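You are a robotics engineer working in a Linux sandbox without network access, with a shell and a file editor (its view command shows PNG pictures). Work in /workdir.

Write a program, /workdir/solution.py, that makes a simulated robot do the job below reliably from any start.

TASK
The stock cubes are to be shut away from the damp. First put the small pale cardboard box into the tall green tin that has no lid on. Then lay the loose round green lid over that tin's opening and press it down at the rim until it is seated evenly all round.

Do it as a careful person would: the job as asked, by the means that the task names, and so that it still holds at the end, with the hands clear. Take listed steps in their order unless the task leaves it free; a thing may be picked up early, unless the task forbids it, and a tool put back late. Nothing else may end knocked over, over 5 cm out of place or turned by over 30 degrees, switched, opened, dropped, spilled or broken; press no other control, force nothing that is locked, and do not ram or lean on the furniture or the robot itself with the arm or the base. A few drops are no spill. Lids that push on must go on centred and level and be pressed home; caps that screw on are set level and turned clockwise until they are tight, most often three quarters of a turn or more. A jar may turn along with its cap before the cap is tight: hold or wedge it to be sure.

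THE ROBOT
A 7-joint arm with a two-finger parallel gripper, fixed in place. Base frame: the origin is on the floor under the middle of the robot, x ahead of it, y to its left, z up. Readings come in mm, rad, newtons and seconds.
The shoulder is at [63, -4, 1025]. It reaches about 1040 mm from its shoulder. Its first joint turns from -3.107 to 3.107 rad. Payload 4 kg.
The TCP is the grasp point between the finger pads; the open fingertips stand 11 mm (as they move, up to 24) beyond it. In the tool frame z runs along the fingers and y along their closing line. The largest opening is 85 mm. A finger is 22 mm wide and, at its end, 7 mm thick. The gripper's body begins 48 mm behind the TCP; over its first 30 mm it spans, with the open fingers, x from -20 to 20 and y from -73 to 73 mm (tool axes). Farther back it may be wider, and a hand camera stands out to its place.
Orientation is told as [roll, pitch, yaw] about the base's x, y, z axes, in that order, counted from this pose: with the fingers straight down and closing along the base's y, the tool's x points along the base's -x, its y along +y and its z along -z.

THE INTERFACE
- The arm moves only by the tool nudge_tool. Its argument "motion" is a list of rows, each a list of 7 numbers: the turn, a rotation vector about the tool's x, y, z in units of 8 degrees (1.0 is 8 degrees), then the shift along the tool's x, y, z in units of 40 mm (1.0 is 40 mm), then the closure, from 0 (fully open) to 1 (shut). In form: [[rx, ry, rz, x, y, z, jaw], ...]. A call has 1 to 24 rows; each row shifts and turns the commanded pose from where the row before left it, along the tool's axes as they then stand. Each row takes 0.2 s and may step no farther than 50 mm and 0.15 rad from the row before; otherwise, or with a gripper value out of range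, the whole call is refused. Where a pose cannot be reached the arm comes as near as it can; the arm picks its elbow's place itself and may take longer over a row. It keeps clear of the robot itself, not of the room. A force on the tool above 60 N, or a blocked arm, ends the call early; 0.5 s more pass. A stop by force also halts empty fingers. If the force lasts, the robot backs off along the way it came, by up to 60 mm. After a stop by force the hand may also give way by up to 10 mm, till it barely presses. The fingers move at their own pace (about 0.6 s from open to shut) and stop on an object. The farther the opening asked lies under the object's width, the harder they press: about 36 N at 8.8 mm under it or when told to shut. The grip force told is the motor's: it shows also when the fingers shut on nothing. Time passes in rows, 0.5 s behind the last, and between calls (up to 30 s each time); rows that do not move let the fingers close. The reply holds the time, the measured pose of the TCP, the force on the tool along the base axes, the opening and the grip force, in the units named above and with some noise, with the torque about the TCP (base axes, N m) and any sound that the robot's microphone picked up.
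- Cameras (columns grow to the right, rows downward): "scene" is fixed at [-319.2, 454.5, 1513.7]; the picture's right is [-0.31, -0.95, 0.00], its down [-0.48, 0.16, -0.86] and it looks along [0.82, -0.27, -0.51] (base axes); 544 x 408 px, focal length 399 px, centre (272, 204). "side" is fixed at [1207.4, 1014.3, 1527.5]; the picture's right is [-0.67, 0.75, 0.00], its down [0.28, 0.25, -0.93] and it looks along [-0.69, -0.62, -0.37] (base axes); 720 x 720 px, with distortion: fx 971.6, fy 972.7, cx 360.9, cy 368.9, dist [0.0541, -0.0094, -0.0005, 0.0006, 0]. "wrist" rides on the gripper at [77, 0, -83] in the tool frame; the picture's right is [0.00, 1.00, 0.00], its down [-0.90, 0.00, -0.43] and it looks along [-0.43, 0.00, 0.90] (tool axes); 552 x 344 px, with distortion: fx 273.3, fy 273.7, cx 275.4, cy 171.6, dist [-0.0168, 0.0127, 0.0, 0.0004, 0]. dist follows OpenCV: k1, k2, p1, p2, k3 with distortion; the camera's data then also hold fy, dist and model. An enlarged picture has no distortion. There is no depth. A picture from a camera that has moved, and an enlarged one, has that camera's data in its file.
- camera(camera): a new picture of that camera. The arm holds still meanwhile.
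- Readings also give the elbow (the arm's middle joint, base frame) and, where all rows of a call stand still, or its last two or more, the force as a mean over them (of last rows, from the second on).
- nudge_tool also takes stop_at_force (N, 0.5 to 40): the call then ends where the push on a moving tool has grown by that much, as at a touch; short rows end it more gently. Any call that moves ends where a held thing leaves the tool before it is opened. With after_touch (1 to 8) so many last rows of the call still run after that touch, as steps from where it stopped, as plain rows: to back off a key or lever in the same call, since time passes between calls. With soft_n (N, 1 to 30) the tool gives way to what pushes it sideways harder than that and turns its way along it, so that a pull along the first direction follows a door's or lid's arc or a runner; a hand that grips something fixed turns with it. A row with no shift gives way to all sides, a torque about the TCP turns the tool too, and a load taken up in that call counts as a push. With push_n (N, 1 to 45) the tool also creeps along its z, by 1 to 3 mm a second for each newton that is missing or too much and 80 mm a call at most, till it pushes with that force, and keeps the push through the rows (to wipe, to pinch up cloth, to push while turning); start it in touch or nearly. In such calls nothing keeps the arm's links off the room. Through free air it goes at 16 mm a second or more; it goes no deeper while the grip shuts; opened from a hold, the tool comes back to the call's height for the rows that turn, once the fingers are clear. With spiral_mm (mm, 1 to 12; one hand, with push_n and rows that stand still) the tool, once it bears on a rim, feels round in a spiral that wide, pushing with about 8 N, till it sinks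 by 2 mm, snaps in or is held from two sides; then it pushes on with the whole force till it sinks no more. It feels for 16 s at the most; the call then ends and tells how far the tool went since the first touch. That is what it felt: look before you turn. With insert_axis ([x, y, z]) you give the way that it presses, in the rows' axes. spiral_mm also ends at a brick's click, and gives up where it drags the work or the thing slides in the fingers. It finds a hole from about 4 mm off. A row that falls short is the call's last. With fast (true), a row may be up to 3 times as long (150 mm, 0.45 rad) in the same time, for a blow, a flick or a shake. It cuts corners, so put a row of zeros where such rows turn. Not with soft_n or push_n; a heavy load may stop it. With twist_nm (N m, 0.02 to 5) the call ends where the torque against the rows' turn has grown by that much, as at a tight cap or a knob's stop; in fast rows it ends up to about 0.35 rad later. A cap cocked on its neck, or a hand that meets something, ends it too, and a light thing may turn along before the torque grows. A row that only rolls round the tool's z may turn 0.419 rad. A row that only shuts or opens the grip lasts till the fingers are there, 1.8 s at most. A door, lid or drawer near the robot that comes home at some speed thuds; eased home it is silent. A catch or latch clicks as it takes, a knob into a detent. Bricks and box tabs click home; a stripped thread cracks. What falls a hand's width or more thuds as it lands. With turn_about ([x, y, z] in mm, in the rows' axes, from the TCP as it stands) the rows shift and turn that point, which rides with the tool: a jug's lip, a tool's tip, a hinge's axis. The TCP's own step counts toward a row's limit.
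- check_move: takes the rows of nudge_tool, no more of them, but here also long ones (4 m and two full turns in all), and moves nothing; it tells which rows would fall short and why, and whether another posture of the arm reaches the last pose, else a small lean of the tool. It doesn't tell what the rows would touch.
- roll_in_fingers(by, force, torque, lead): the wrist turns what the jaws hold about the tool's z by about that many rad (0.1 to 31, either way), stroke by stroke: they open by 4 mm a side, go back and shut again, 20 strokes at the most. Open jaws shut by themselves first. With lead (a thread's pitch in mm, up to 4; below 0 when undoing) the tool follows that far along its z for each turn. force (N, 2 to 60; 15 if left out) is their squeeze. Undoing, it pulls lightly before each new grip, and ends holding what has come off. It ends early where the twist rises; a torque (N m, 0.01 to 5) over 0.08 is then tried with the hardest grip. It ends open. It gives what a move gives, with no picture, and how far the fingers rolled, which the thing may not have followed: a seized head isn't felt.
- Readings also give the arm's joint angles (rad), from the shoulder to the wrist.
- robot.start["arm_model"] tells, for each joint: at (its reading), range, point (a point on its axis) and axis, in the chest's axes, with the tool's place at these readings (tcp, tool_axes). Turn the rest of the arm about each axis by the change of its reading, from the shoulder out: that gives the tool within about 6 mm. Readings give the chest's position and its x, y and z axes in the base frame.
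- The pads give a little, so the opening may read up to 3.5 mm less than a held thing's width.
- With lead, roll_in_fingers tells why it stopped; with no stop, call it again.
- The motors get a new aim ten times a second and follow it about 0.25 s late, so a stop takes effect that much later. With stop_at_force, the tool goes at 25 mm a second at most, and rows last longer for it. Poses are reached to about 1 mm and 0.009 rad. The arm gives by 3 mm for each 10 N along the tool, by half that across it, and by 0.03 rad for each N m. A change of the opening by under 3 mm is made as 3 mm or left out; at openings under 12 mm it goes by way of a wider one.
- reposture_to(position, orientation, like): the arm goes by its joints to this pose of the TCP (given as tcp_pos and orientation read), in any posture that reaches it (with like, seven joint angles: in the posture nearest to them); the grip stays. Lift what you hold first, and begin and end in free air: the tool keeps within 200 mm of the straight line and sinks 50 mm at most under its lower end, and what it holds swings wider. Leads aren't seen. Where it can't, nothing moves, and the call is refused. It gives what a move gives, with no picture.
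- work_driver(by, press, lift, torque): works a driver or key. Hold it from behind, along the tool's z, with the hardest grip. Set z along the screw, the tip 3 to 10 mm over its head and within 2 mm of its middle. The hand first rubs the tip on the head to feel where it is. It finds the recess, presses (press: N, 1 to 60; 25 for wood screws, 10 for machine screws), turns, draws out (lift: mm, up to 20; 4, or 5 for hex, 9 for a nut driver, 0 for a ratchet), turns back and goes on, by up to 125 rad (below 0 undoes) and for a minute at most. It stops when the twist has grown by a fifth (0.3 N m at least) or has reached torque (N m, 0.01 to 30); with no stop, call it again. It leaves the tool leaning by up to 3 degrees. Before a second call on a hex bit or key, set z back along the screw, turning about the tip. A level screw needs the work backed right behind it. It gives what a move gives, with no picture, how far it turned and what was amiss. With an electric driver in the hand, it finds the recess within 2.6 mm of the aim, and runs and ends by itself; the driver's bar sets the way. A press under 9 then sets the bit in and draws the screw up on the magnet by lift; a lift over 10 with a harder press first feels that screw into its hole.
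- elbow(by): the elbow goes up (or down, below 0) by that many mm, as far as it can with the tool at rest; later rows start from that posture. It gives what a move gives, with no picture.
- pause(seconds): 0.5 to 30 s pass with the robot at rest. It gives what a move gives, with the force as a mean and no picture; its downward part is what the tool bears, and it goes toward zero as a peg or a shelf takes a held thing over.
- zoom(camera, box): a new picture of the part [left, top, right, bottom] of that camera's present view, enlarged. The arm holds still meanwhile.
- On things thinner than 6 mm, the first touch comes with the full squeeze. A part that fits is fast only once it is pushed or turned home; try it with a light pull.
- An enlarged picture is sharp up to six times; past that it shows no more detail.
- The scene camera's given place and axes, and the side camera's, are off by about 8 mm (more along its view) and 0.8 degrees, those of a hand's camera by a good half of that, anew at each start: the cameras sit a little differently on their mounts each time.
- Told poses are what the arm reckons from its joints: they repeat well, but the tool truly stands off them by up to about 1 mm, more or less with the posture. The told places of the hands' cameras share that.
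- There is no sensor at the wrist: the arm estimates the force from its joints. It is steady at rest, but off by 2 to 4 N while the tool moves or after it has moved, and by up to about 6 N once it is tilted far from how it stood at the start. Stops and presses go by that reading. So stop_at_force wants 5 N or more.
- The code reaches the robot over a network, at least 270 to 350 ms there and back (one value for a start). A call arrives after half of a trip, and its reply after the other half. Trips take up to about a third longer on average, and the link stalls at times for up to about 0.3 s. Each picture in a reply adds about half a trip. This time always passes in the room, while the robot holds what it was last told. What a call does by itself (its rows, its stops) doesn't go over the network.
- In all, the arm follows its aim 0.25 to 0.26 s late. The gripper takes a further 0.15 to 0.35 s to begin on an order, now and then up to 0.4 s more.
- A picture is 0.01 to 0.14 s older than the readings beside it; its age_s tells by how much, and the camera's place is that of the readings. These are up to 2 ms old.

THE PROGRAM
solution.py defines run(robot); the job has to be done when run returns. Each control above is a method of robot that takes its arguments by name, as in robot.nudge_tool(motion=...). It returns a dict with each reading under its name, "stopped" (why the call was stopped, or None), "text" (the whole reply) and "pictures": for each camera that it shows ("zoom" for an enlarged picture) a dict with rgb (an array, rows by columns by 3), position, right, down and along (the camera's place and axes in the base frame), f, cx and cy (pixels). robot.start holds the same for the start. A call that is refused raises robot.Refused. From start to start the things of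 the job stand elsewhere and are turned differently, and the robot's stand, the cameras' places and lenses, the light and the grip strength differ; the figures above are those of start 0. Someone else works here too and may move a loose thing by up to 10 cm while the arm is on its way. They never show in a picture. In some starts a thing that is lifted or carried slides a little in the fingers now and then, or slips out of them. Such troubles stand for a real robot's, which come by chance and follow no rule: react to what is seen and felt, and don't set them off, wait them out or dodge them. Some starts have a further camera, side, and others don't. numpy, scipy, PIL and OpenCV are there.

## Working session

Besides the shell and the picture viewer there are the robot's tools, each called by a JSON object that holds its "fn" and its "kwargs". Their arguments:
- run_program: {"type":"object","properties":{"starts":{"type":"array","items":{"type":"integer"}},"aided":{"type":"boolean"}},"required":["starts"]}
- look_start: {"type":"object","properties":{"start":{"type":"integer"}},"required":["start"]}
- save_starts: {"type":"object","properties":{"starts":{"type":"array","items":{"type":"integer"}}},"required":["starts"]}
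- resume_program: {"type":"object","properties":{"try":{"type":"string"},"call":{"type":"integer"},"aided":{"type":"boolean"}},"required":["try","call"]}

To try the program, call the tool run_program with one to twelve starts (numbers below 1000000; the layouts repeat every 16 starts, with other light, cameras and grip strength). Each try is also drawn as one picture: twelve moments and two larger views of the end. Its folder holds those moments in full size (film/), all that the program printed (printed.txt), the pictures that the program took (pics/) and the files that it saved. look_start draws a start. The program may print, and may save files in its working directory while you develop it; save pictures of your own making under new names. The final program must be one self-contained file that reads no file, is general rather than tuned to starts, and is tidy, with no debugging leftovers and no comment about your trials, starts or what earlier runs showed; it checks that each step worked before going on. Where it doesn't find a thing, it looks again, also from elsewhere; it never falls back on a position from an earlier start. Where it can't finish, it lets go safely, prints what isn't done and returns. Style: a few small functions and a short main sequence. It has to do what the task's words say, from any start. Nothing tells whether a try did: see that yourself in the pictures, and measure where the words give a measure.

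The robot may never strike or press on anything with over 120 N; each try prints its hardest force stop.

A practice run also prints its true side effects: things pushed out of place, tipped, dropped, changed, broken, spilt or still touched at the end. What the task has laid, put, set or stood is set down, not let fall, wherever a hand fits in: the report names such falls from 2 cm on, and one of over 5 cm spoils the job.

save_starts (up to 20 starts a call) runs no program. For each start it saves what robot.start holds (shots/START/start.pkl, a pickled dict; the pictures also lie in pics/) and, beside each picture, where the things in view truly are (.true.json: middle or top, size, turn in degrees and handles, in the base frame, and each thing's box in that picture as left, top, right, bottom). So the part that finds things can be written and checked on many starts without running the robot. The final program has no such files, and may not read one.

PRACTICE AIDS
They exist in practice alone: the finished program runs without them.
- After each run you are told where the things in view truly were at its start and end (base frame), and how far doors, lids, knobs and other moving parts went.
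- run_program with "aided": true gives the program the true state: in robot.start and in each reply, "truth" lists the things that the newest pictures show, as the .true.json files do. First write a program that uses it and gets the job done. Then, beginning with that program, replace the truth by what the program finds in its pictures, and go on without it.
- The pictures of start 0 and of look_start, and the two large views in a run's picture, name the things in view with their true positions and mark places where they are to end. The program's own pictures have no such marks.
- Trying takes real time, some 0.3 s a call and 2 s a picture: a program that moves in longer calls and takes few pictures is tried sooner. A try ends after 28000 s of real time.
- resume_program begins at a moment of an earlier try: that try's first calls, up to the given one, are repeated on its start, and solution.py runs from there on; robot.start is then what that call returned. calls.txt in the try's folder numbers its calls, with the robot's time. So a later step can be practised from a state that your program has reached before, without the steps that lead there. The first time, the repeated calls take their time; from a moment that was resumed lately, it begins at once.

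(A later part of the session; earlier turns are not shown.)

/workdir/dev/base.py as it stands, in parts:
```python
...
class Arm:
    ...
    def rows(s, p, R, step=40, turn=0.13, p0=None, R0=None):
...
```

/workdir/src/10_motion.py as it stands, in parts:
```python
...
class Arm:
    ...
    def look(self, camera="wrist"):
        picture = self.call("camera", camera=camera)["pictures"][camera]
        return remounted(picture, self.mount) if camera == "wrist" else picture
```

{"fn": "run_program", "kwargs": {"starts": [17,18,23,24,25,26,27,28,29,30,31], "aided": true}}

```text
start 17: the program ran to its end; ended at 43 s after 24 calls; force stops 0; side effects: none; picture: runs/028_start17/film.png
truly, at the start (base frame, mm): stock cube box middle [660.0, 154.0, 756.0], turned -156.0 degrees; stained cracker tin middle [458.0, 307.0, 894.0], turned -16.0 degrees
truly, at the end (base frame, mm): stock cube box middle [660.0, 154.0, 756.0], turned -156.0 degrees; stained cracker tin middle [458.0, 307.0, 894.0], turned -16.0 degrees; stained tin lid middle [219.0, 573.0, 724.0], turned 135.0 degrees; drying rice cake middle [352.0, 734.0, 727.0], turned -165.0 degrees; drying rice cake middle [395.0, 701.0, 728.0], turned 40.0 degrees; drying rice cake middle [306.0, 781.0, 728.0], turned -41.0 degrees; drying rice cake middle [436.0, 661.0, 728.0], turned -71.0 degrees; drying rice cake middle [473.0, 625.0, 728.0], turned 157.0 degrees; drying rice cake middle [381.0, 777.0, 728.0], turned 156.0 degrees; drying rice cake middle [260.0, 833.0, 727.0], turned 25.0 degrees; drying rice cake middle [431.0, 741.0, 727.0], turned 44.0 degrees; drying rice cake middle [347.0, 816.0, 727.0], turned 64.0 degrees; drying rice cake middle [511.0, 586.0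, 727.0], turned 153.0 degrees; drying rice cake middle [513.0, 673.0, 727.0], turned -153.0 degrees; drying rice cake middle [423.0, 808.0, 727.0], turned 77.0 degrees; drying rice cake middle [471.0, 778.0, 728.0], turned -68.0 degrees
truly, parts that move: dial turns from 0 (shut) to 355 (open) degrees: 0 at the start, 0 to 0 on the way, 0 at the end

start 18: the program ran to its end; ended at 41 s after 20 calls; force stops 0; side effects: none; picture: runs/028_start18/film.png
truly, at the start (base frame, mm): stock cube box middle [576.0, 213.0, 756.0], turned -34.0 degrees; stained cracker tin middle [453.0, 382.0, 894.0], turned 135.0 degrees
truly, at the end (base frame, mm): stock cube box middle [576.0, 213.0, 756.0], turned -34.0 degrees; stained cracker tin middle [453.0, 382.0, 894.0], turned 135.0 degrees; stained tin lid middle [255.0, 537.0, 724.0], turned 135.0 degrees; drying rice cake middle [387.0, 699.0, 727.0], turned -165.0 degrees; drying rice cake middle [430.0, 665.0, 728.0], turned 40.0 degrees; drying rice cake middle [342.0, 745.0, 728.0], turned -41.0 degrees; drying rice cake middle [472.0, 626.0, 728.0], turned -71.0 degrees; drying rice cake middle [508.0, 589.0, 728.0], turned 157.0 degrees; drying rice cake middle [416.0, 742.0, 728.0], turned 156.0 degrees; drying rice cake middle [467.0, 705.0, 727.0], turned 44.0 degrees; drying rice cake middle [505.0, 665.0, 727.0], turned 157.0 degrees; drying rice cake middle [382.0, 781.0, 727.0], turned 64.0 degrees; drying rice cake middle [546.0, 551.0, 727.0], turned 153.0 degrees; drying rice cake middle [259.0, 838.0, 727.0], turned -125.0 degrees; drying rice cake middle [458.0, 773.0, 727.0], turned 77.0 degrees; drying rice cake middle [507.0, 742.0, 728.0], turned -68.0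 degrees

start 23: the program ran to its end; ended at 49 s after 25 calls; force stops 0; side effects: none; picture: runs/028_start23/film.png
truly, at the start (base frame, mm): stock cube box middle [683.0, 219.0, 756.0], turned -29.0 degrees; stained cracker tin middle [364.0, 371.0, 894.0], turned -146.0 degrees
truly, at the end (base frame, mm): stock cube box middle [683.0, 219.0, 756.0], turned -29.0 degrees; stained cracker tin middle [364.0, 371.0, 894.0], turned -146.0 degrees; stained tin lid middle [219.0, 573.0, 724.0], turned 135.0 degrees; drying rice cake middle [352.0, 734.0, 727.0], turned -165.0 degrees; drying rice cake middle [395.0, 701.0, 728.0], turned 40.0 degrees; drying rice cake middle [306.0, 781.0, 728.0], turned -41.0 degrees; drying rice cake middle [436.0, 661.0, 728.0], turned -71.0 degrees; drying rice cake middle [381.0, 777.0, 728.0], turned 156.0 degrees; drying rice cake middle [260.0, 833.0, 727.0], turned 25.0 degrees; drying rice cake middle [473.0, 625.0, 728.0], turned 157.0 degrees; drying rice cake middle [431.0, 741.0, 727.0], turned 44.0 degrees; drying rice cake middle [347.0, 816.0, 727.0], turned 64.0 degrees; drying rice cake middle [469.0, 701.0, 727.0], turned 157.0 degrees; drying rice cake middle [511.0, 586.0, 727.0], turned 153.0 degrees; drying rice cake middle [423.0, 808.0, 727.0], turned 77.0 degrees; drying rice cake middle [513.0, 673.0, 727.0], turned -153.0 degrees
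truly, parts that move: dial turns from 0 (shut) to 355 (open) degrees: 0 at the start, 0 to 0 on the way, 0 at the end

start 24: the program ran to its end; ended at 46 s after 21 calls; force stops 0; side effects: none; picture: runs/028_start24/film.png
truly, at the start (base frame, mm): stock cube box middle [687.0, 169.0, 756.0], turned -117.0 degrees; stained cracker tin middle [507.0, 330.0, 894.0], turned -22.0 degrees
truly, at the end (base frame, mm): stock cube box middle [687.0, 169.0, 756.0], turned -117.0 degrees; stained cracker tin middle [507.0, 330.0, 894.0], turned -22.0 degrees; stained tin lid middle [325.0, 537.0, 724.0], turned 135.0 degrees; drying rice cake middle [458.0, 699.0, 727.0], turned -165.0 degrees; drying rice cake middle [501.0, 665.0, 728.0], turned 40.0 degrees; drying rice cake middle [412.0, 745.0, 728.0], turned -41.0 degrees; drying rice cake middle [542.0, 626.0, 728.0], turned -71.0 degrees; drying rice cake middle [579.0, 589.0, 728.0], turned 157.0 degrees; drying rice cake middle [487.0, 742.0, 728.0], turned 156.0 degrees; drying rice cake middle [366.0, 798.0, 727.0], turned 25.0 degrees; drying rice cake middle [537.0, 705.0, 727.0], turned 44.0 degrees; drying rice cake middle [453.0, 781.0, 727.0], turned 64.0 degrees; drying rice cake middle [575.0, 665.0, 727.0], turned 157.0 degrees; drying rice cake middle [617.0, 551.0, 727.0], turned 153.0 degrees; drying rice cake middle [330.0, 838.0, 727.0], turned -125.0 degrees; drying rice cake middle [619.0, 638.0, 727.0], turned -153.0 degrees

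start 25: the program ran to its end; ended at 46 s after 25 calls; force stops 0; side effects: none; picture: runs/028_start25/film.png
truly, at the start (base frame, mm): stock cube box middle [798.0, 116.0, 756.0], turned -28.0 degrees; stained cracker tin middle [566.0, 330.0, 895.0], turned -54.0 degrees
truly, at the end (base frame, mm): stock cube box middle [798.0, 116.0, 756.0], turned -28.0 degrees; stained cracker tin middle [566.0, 330.0, 895.0], turned -54.0 degrees; stained tin lid middle [325.0, 537.0, 724.0], turned 135.0 degrees; drying rice cake middle [458.0, 699.0, 727.0], turned -165.0 degrees; drying rice cake middle [501.0, 665.0, 728.0], turned 40.0 degrees; drying rice cake middle [412.0, 745.0, 728.0], turned -41.0 degrees; drying rice cake middle [542.0, 626.0, 728.0], turned -71.0 degrees; drying rice cake middle [487.0, 742.0, 728.0], turned 156.0 degrees; drying rice cake middle [579.0, 589.0, 728.0], turned 157.0 degrees; drying rice cake middle [366.0, 798.0, 727.0], turned 25.0 degrees; drying rice cake middle [537.0, 705.0, 727.0], turned 44.0 degrees; drying rice cake middle [453.0, 781.0, 727.0], turned 64.0 degrees; drying rice cake middle [575.0, 665.0, 727.0], turned 157.0 degrees; drying rice cake middle [617.0, 551.0, 727.0], turned 153.0 degrees; drying rice cake middle [330.0, 838.0, 727.0], turned -125.0 degrees; drying rice cake middle [529.0, 773.0, 727.0], turned 77.0 degrees
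truly, parts that move: dial turns from 0 (shut) to 355 (open) degrees: 0 at the start, 0 to 0 on the way, 0 at the end

start 26: the program ran to its end; ended at 46 s after 24 calls; force stops 0; side effects: none; picture: runs/028_start26/film.png
truly, at the start (base frame, mm): stock cube box middle [710.0, 215.0, 758.0], turned -75.0 degrees; stained cracker tin middle [432.0, 276.0, 894.0], turned 46.0 degrees
truly, at the end (base frame, mm): stock cube box middle [710.0, 215.0, 758.0], turned -75.0 degrees; stained cracker tin middle [432.0, 276.0, 894.0], turned 46.0 degrees; stained tin lid middle [219.0, 502.0, 724.0], turned 135.0 degrees; drying rice cake middle [352.0, 664.0, 727.0], turned -165.0 degrees; drying rice cake middle [395.0, 630.0, 728.0], turned 40.0 degrees; drying rice cake middle [306.0, 710.0, 728.0], turned -41.0 degrees; drying rice cake middle [436.0, 590.0, 728.0], turned -71.0 degrees; drying rice cake middle [260.0, 763.0, 727.0], turned 25.0 degrees; drying rice cake middle [381.0, 707.0, 728.0], turned 156.0 degrees; drying rice cake middle [473.0, 554.0, 728.0], turned 157.0 degrees; drying rice cake middle [431.0, 670.0, 727.0], turned 44.0 degrees; drying rice cake middle [347.0, 745.0, 727.0], turned 64.0 degrees; drying rice cake middle [469.0, 630.0, 727.0], turned 157.0 degrees; drying rice cake middle [224.0, 802.0, 727.0], turned -125.0 degrees; drying rice cake middle [511.0, 516.0, 727.0], turned 153.0 degrees; drying rice cake middle [423.0, 738.0, 727.0], turned 77.0 degrees
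truly, parts that move: dial turns from 0 (shut) to 355 (open) degrees: 0 at the start, 0 to 0 on the way, 0 at the end

start 27: the program ran to its end; ended at 50 s after 25 calls; force stops 0; side effects: none; picture: runs/028_start27/film.png
truly, at the start (base frame, mm): stock cube box middle [716.0, 1.0, 756.0], turned -83.0 degrees; stained cracker tin middle [595.0, 293.0, 895.0], turned -60.0 degrees
truly, at the end (base frame, mm): stock cube box middle [716.0, 1.0, 756.0], turned -83.0 degrees; stained cracker tin middle [595.0, 293.0, 895.0], turned -60.0 degrees; stained tin lid middle [325.0, 537.0, 724.0], turned 135.0 degrees; drying rice cake middle [458.0, 699.0, 727.0], turned -165.0 degrees; drying rice cake middle [501.0, 665.0, 728.0], turned 40.0 degrees; drying rice cake middle [412.0, 745.0, 728.0], turned -41.0 degrees; drying rice cake middle [542.0, 626.0, 728.0], turned -71.0 degrees; drying rice cake middle [579.0, 589.0, 728.0], turned 157.0 degrees; drying rice cake middle [487.0, 742.0, 728.0], turned 156.0 degrees; drying rice cake middle [366.0, 798.0, 727.0], turned 25.0 degrees; drying rice cake middle [537.0, 705.0, 727.0], turned 44.0 degrees; drying rice cake middle [453.0, 781.0, 727.0], turned 64.0 degrees; drying rice cake middle [575.0, 665.0, 727.0], turned 157.0 degrees; drying rice cake middle [617.0, 551.0, 727.0], turned 153.0 degrees; drying rice cake middle [619.0, 638.0, 727.0], turned -153.0 degrees; drying rice cake middle [529.0, 773.0, 727.0], turned 77.0 degrees
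truly, parts that move: dial turns from 0 (shut) to 355 (open) degrees: 0 at the start, 0 to 0 on the way, 0 at the end

start 28: the program ran to its end; ended at 43 s after 22 calls; force stops 0; side effects: none; picture: runs/028_start28/film.png
truly, at the start (base frame, mm): stock cube box middle [631.0, 129.0, 756.0], turned 152.0 degrees; stained cracker tin middle [462.0, 310.0, 894.0], turned 86.0 degrees
truly, at the end (base frame, mm): stock cube box middle [631.0, 129.0, 756.0], turned 152.0 degrees; stained cracker tin middle [462.0, 310.0, 894.0], turned 86.0 degrees; stained tin lid middle [255.0, 537.0, 724.0], turned 135.0 degrees; drying rice cake middle [387.0, 699.0, 727.0], turned -165.0 degrees; drying rice cake middle [430.0, 665.0, 728.0], turned 40.0 degrees; drying rice cake middle [342.0, 745.0, 728.0], turned -41.0 degrees; drying rice cake middle [472.0, 626.0, 728.0], turned -71.0 degrees; drying rice cake middle [508.0, 589.0, 728.0], turned 157.0 degrees; drying rice cake middle [416.0, 742.0, 728.0], turned 156.0 degrees; drying rice cake middle [295.0, 798.0, 727.0], turned 25.0 degrees; drying rice cake middle [467.0, 705.0, 727.0], turned 44.0 degrees; drying rice cake middle [382.0, 781.0, 727.0], turned 64.0 degrees; drying rice cake middle [505.0, 665.0, 727.0], turned 157.0 degrees; drying rice cake middle [546.0, 551.0, 727.0], turned 153.0 degrees; drying rice cake middle [259.0, 838.0, 727.0], turned -125.0 degrees; drying rice cake middle [548.0, 638.0, 727.0], turned -153.0 degrees

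start 29: the program ran to its end; ended at 40 s after 20 calls; force stops 0; side effects: none; picture: runs/028_start29/film.png
truly, at the start (base frame, mm): stock cube box middle [587.0, 24.0, 756.0], turned -62.0 degrees; stained cracker tin middle [507.0, 244.0, 894.0], turned -54.0 degrees
truly, at the end (base frame, mm): stock cube box middle [587.0, 24.0, 756.0], turned -62.0 degrees; stained cracker tin middle [507.0, 244.0, 894.0], turned -54.0 degrees; stained tin lid middle [255.0, 467.0, 724.0], turned 135.0 degrees; drying rice cake middle [387.0, 628.0, 727.0], turned -165.0 degrees; drying rice cake middle [430.0, 595.0, 728.0], turned 40.0 degrees; drying rice cake middle [342.0, 675.0, 728.0], turned -41.0 degrees; drying rice cake middle [472.0, 555.0, 728.0], turned -71.0 degrees; drying rice cake middle [508.0, 519.0, 728.0], turned 157.0 degrees; drying rice cake middle [416.0, 671.0, 728.0], turned 156.0 degrees; drying rice cake middle [467.0, 635.0, 727.0], turned 44.0 degrees; drying rice cake middle [382.0, 710.0, 727.0], turned 64.0 degrees; drying rice cake middle [505.0, 595.0, 727.0], turned 157.0 degrees; drying rice cake middle [546.0, 480.0, 727.0], turned 153.0 degrees; drying rice cake middle [331.0, 767.0, 728.0], turned -129.0 degrees; drying rice cake middle [458.0, 702.0, 727.0], turned 77.0 degrees; drying rice cake middle [507.0, 672.0, 728.0], turned -68.0 degrees

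start 30: the program ran to its end; ended at 42 s after 23 calls; force stops 0; side effects: none; picture: runs/028_start30/film.png
truly, at the start (base frame, mm): stock cube box middle [760.0, 213.0, 756.0], turned -159.0 degrees; stained cracker tin middle [418.0, 346.0, 894.0], turned 83.0 degrees
truly, at the end (base frame, mm): stock cube box middle [760.0, 213.0, 756.0], turned -159.0 degrees; stained cracker tin middle [418.0, 346.0, 894.0], turned 83.0 degrees; stained tin lid middle [219.0, 573.0, 724.0], turned 135.0 degrees; drying rice cake middle [352.0, 734.0, 727.0], turned -165.0 degrees; drying rice cake middle [395.0, 701.0, 728.0], turned 40.0 degrees; drying rice cake middle [306.0, 781.0, 728.0], turned -41.0 degrees; drying rice cake middle [436.0, 661.0, 728.0], turned -71.0 degrees; drying rice cake middle [473.0, 625.0, 728.0], turned 157.0 degrees; drying rice cake middle [381.0, 777.0, 728.0], turned 156.0 degrees; drying rice cake middle [260.0, 833.0, 727.0], turned 25.0 degrees; drying rice cake middle [431.0, 741.0, 727.0], turned 44.0 degrees; drying rice cake middle [347.0, 816.0, 727.0], turned 64.0 degrees; drying rice cake middle [469.0, 701.0, 727.0], turned 157.0 degrees; drying rice cake middle [511.0, 586.0, 727.0], turned 153.0 degrees; drying rice cake middle [224.0, 873.0, 727.0], turned -125.0 degrees; drying rice cake middle [513.0, 673.0, 727.0], turned -153.0 degrees
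truly, parts that move: dial turns from 0 (shut) to 355 (open) degrees: 0 at the start, 0 to 0 on the way, 0 at the end

start 31: the program ran to its end; ended at 38 s after 20 calls; force stops 0; side effects: none; picture: runs/028_start31/film.png
truly, at the start (base frame, mm): stock cube box middle [637.0, 173.0, 756.0], turned 145.0 degrees; stained cracker tin middle [465.0, 342.0, 894.0], turned -31.0 degrees
truly, at the end (base frame, mm): stock cube box middle [637.0, 173.0, 756.0], turned 145.0 degrees; stained cracker tin middle [465.0, 342.0, 894.0], turned -31.0 degrees; stained tin lid middle [255.0, 537.0, 724.0], turned 135.0 degrees; drying rice cake middle [387.0, 699.0, 727.0], turned -165.0 degrees; drying rice cake middle [430.0, 665.0, 728.0], turned 40.0 degrees; drying rice cake middle [342.0, 745.0, 728.0], turned -41.0 degrees; drying rice cake middle [472.0, 626.0, 728.0], turned -71.0 degrees; drying rice cake middle [295.0, 798.0, 727.0], turned 25.0 degrees; drying rice cake middle [416.0, 742.0, 728.0], turned 156.0 degrees; drying rice cake middle [508.0, 589.0, 728.0], turned 157.0 degrees; drying rice cake middle [467.0, 705.0, 727.0], turned 44.0 degrees; drying rice cake middle [382.0, 781.0, 727.0], turned 64.0 degrees; drying rice cake middle [505.0, 665.0, 727.0], turned 157.0 degrees; drying rice cake middle [546.0, 551.0, 727.0], turned 153.0 degrees; drying rice cake middle [259.0, 838.0, 727.0], turned -125.0 degrees; drying rice cake middle [331.0, 838.0, 728.0], turned -129.0 degrees
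```

```bash
cd /workdir && cat > dev/data.py <<'EOF'
import pickle, glob, os, numpy as np, cv2
LID={0:(290,502),1:(219,573),2:(255,537),3:(219,502),4:(255,467),5:(219,502),6:(219,573),7:(219,573),8:(325,537),9:(325,537),10:(219,502),11:(325,537),12:(255,537),13:(255,467),14:(219,573),15:(255,537)}
def rundir(s): return f'runs/028_start{s}' if os.path.exists(f'runs/028_start{s}') else f'runs/027_start{s}'
def load(s):
    ps=[pickle.load(open(f,'rb')) for f in sorted(glob.glob(rundir(s)+'/p*.pkl'))]
    st=ps[0]; T={t['name'].split()[-1]:t for t in st['truth']}
    T['lid']={'centre':[*LID[s%16],724]}
    w=[p['pictures']['wrist'] for p in ps[1:]]
    return dict(start=st,T=T,tin=w[:4],boxover=w[4],box=w[5:-2],lidover=w[-2],lid=w[-1],ps=ps)
def montage(ims,cols,w=None,out='m.png',labels=None):
    o=[]
    for i,im in enumerate(ims):
        if im.ndim==2: im=np.dstack([im]*3)
        im=np.clip(im,0,255).astype(np.uint8)[:,:,::-1].copy()
        if w: im=cv2.resize(im,(w,int(im.shape[0]*w/im.shape[1])),interpolation=cv2.INTER_AREA)
        if labels: cv2.putText(im,str(labels[i]),(3,14),0,0.5,(0,0,255),1)
        o.append(im)
    W=max(x.shape[1] for x in o); rows=[]
    for i in range(0,len(o),cols):
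        r=o[i:i+cols]; row=np.zeros((max(x.shape[0] for x in r),W*cols,3),np.uint8)
        for j,x in enumerate(r): row[:x.shape[0],j*W:j*W+x.shape[1]]=x
        rows.append(row)
    cv2.imwrite(out,np.vstack(rows))
EOF
python - <<'EOF'
import sys; sys.path.insert(0,'dev')
from data import *
D={s:load(s) for s in range(16,32)}
montage([D[s]['tin'][1]['rgb'] for s in D],4,480,'m.png',list(D))
montage([D[s]['boxover']['rgb'] for s in D],4,480,'m2.png',list(D))
montage([D[s]['lidover']['rgb'] for s in D],4,480,'m3.png',list(D))
print(D[16]['lid'].keys())
EOF
rm m_*.png
```

```text
dict_keys(['position', 'right', 'down', 'along', 'f', 'cx', 'cy', 'fy', 'dist', 'model', 'age_s', 'rgb'])
```

View /workdir/m.png

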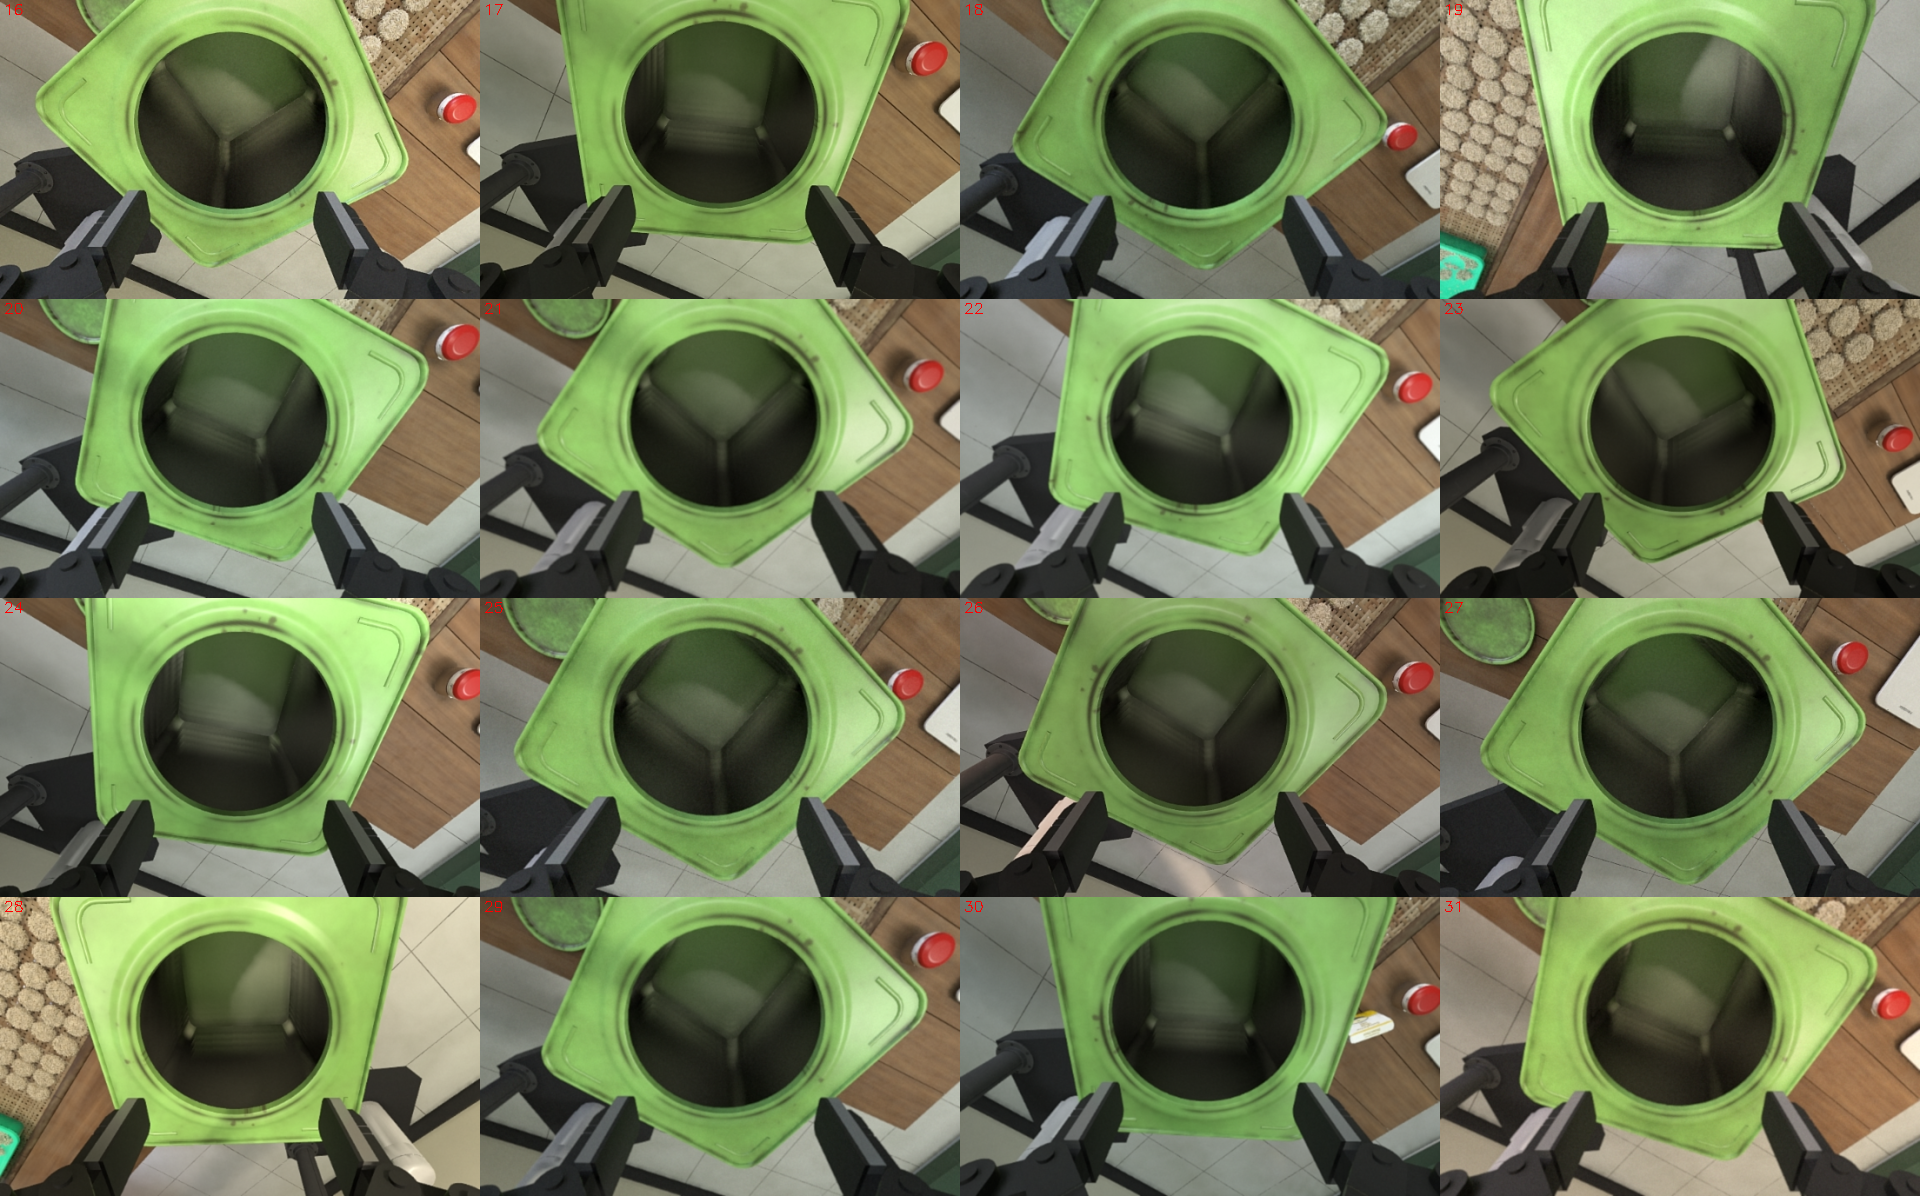

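View /workdir/m2.png

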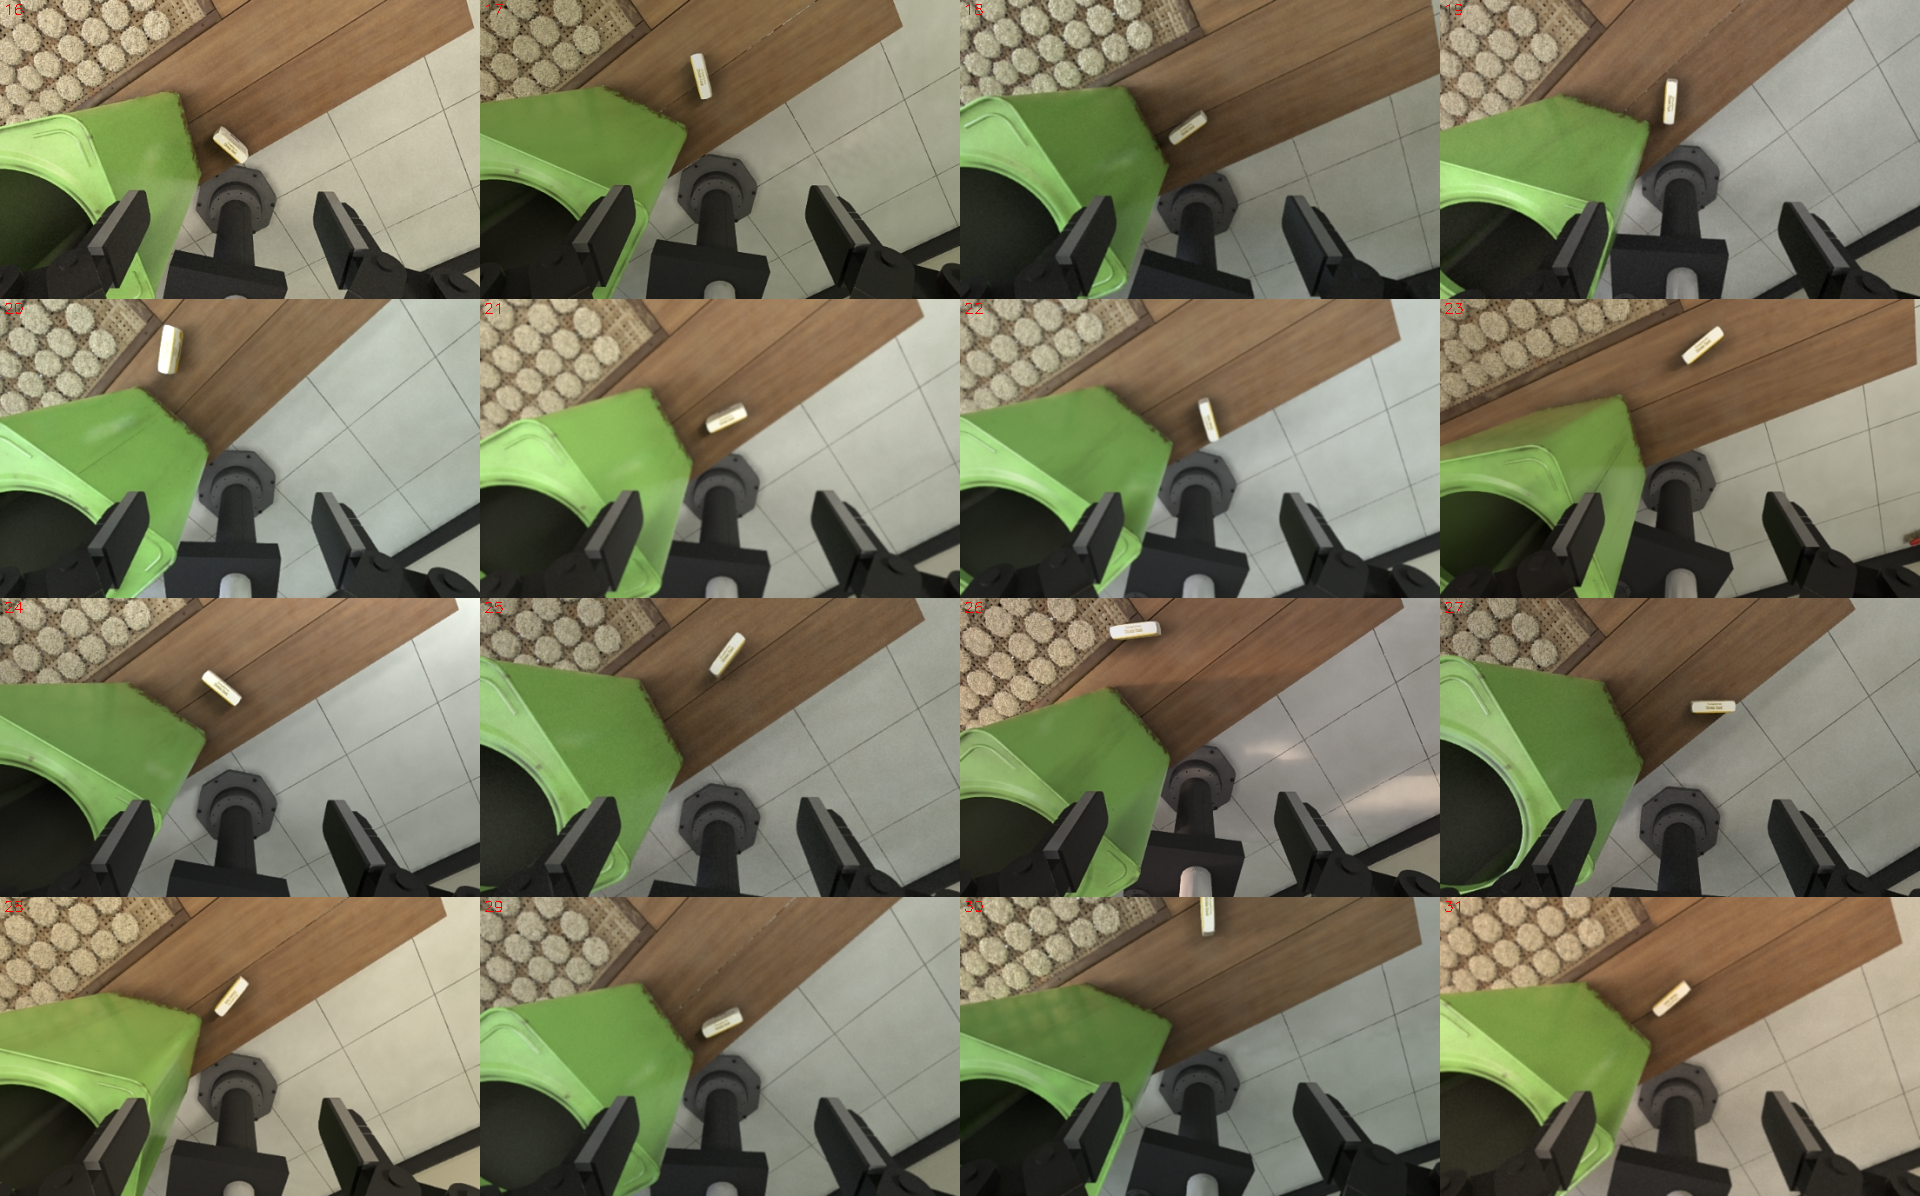

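View /workdir/m3.png

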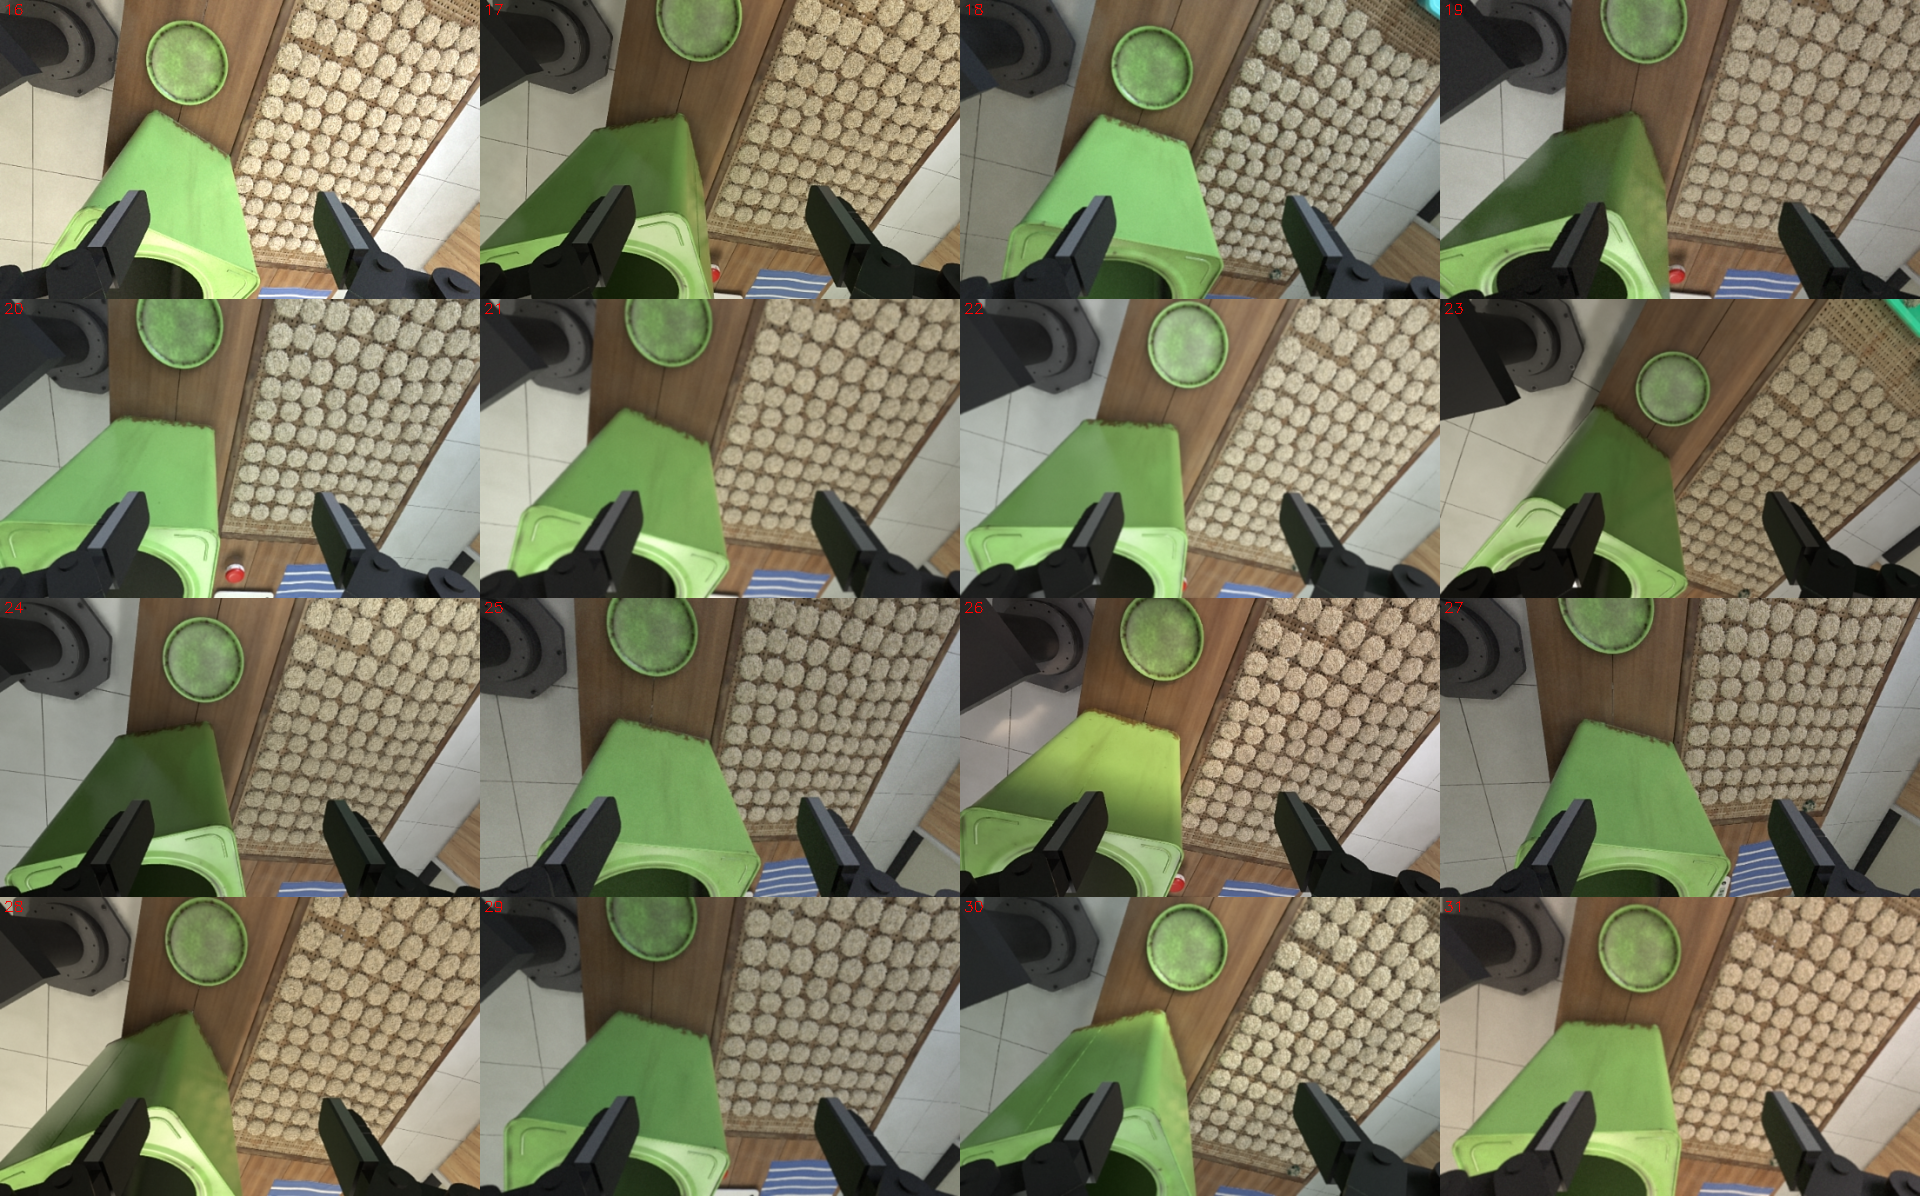

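```bash
cd /workdir && python - <<'EOF'
import sys; sys.path.insert(0,'dev')
from data import *
D={s:load(s) for s in range(16,32)}
montage([D[s]['box'][-1]['rgb'] for s in D],4,440,'m.png',list(D))
montage([D[s]['lid']['rgb'] for s in D],4,440,'m2.png',list(D))
montage([D[s]['start']['pictures']['scene']['rgb'] for s in D],4,400,'m3.png',list(D))
EOF
```

```text
(no output)
```

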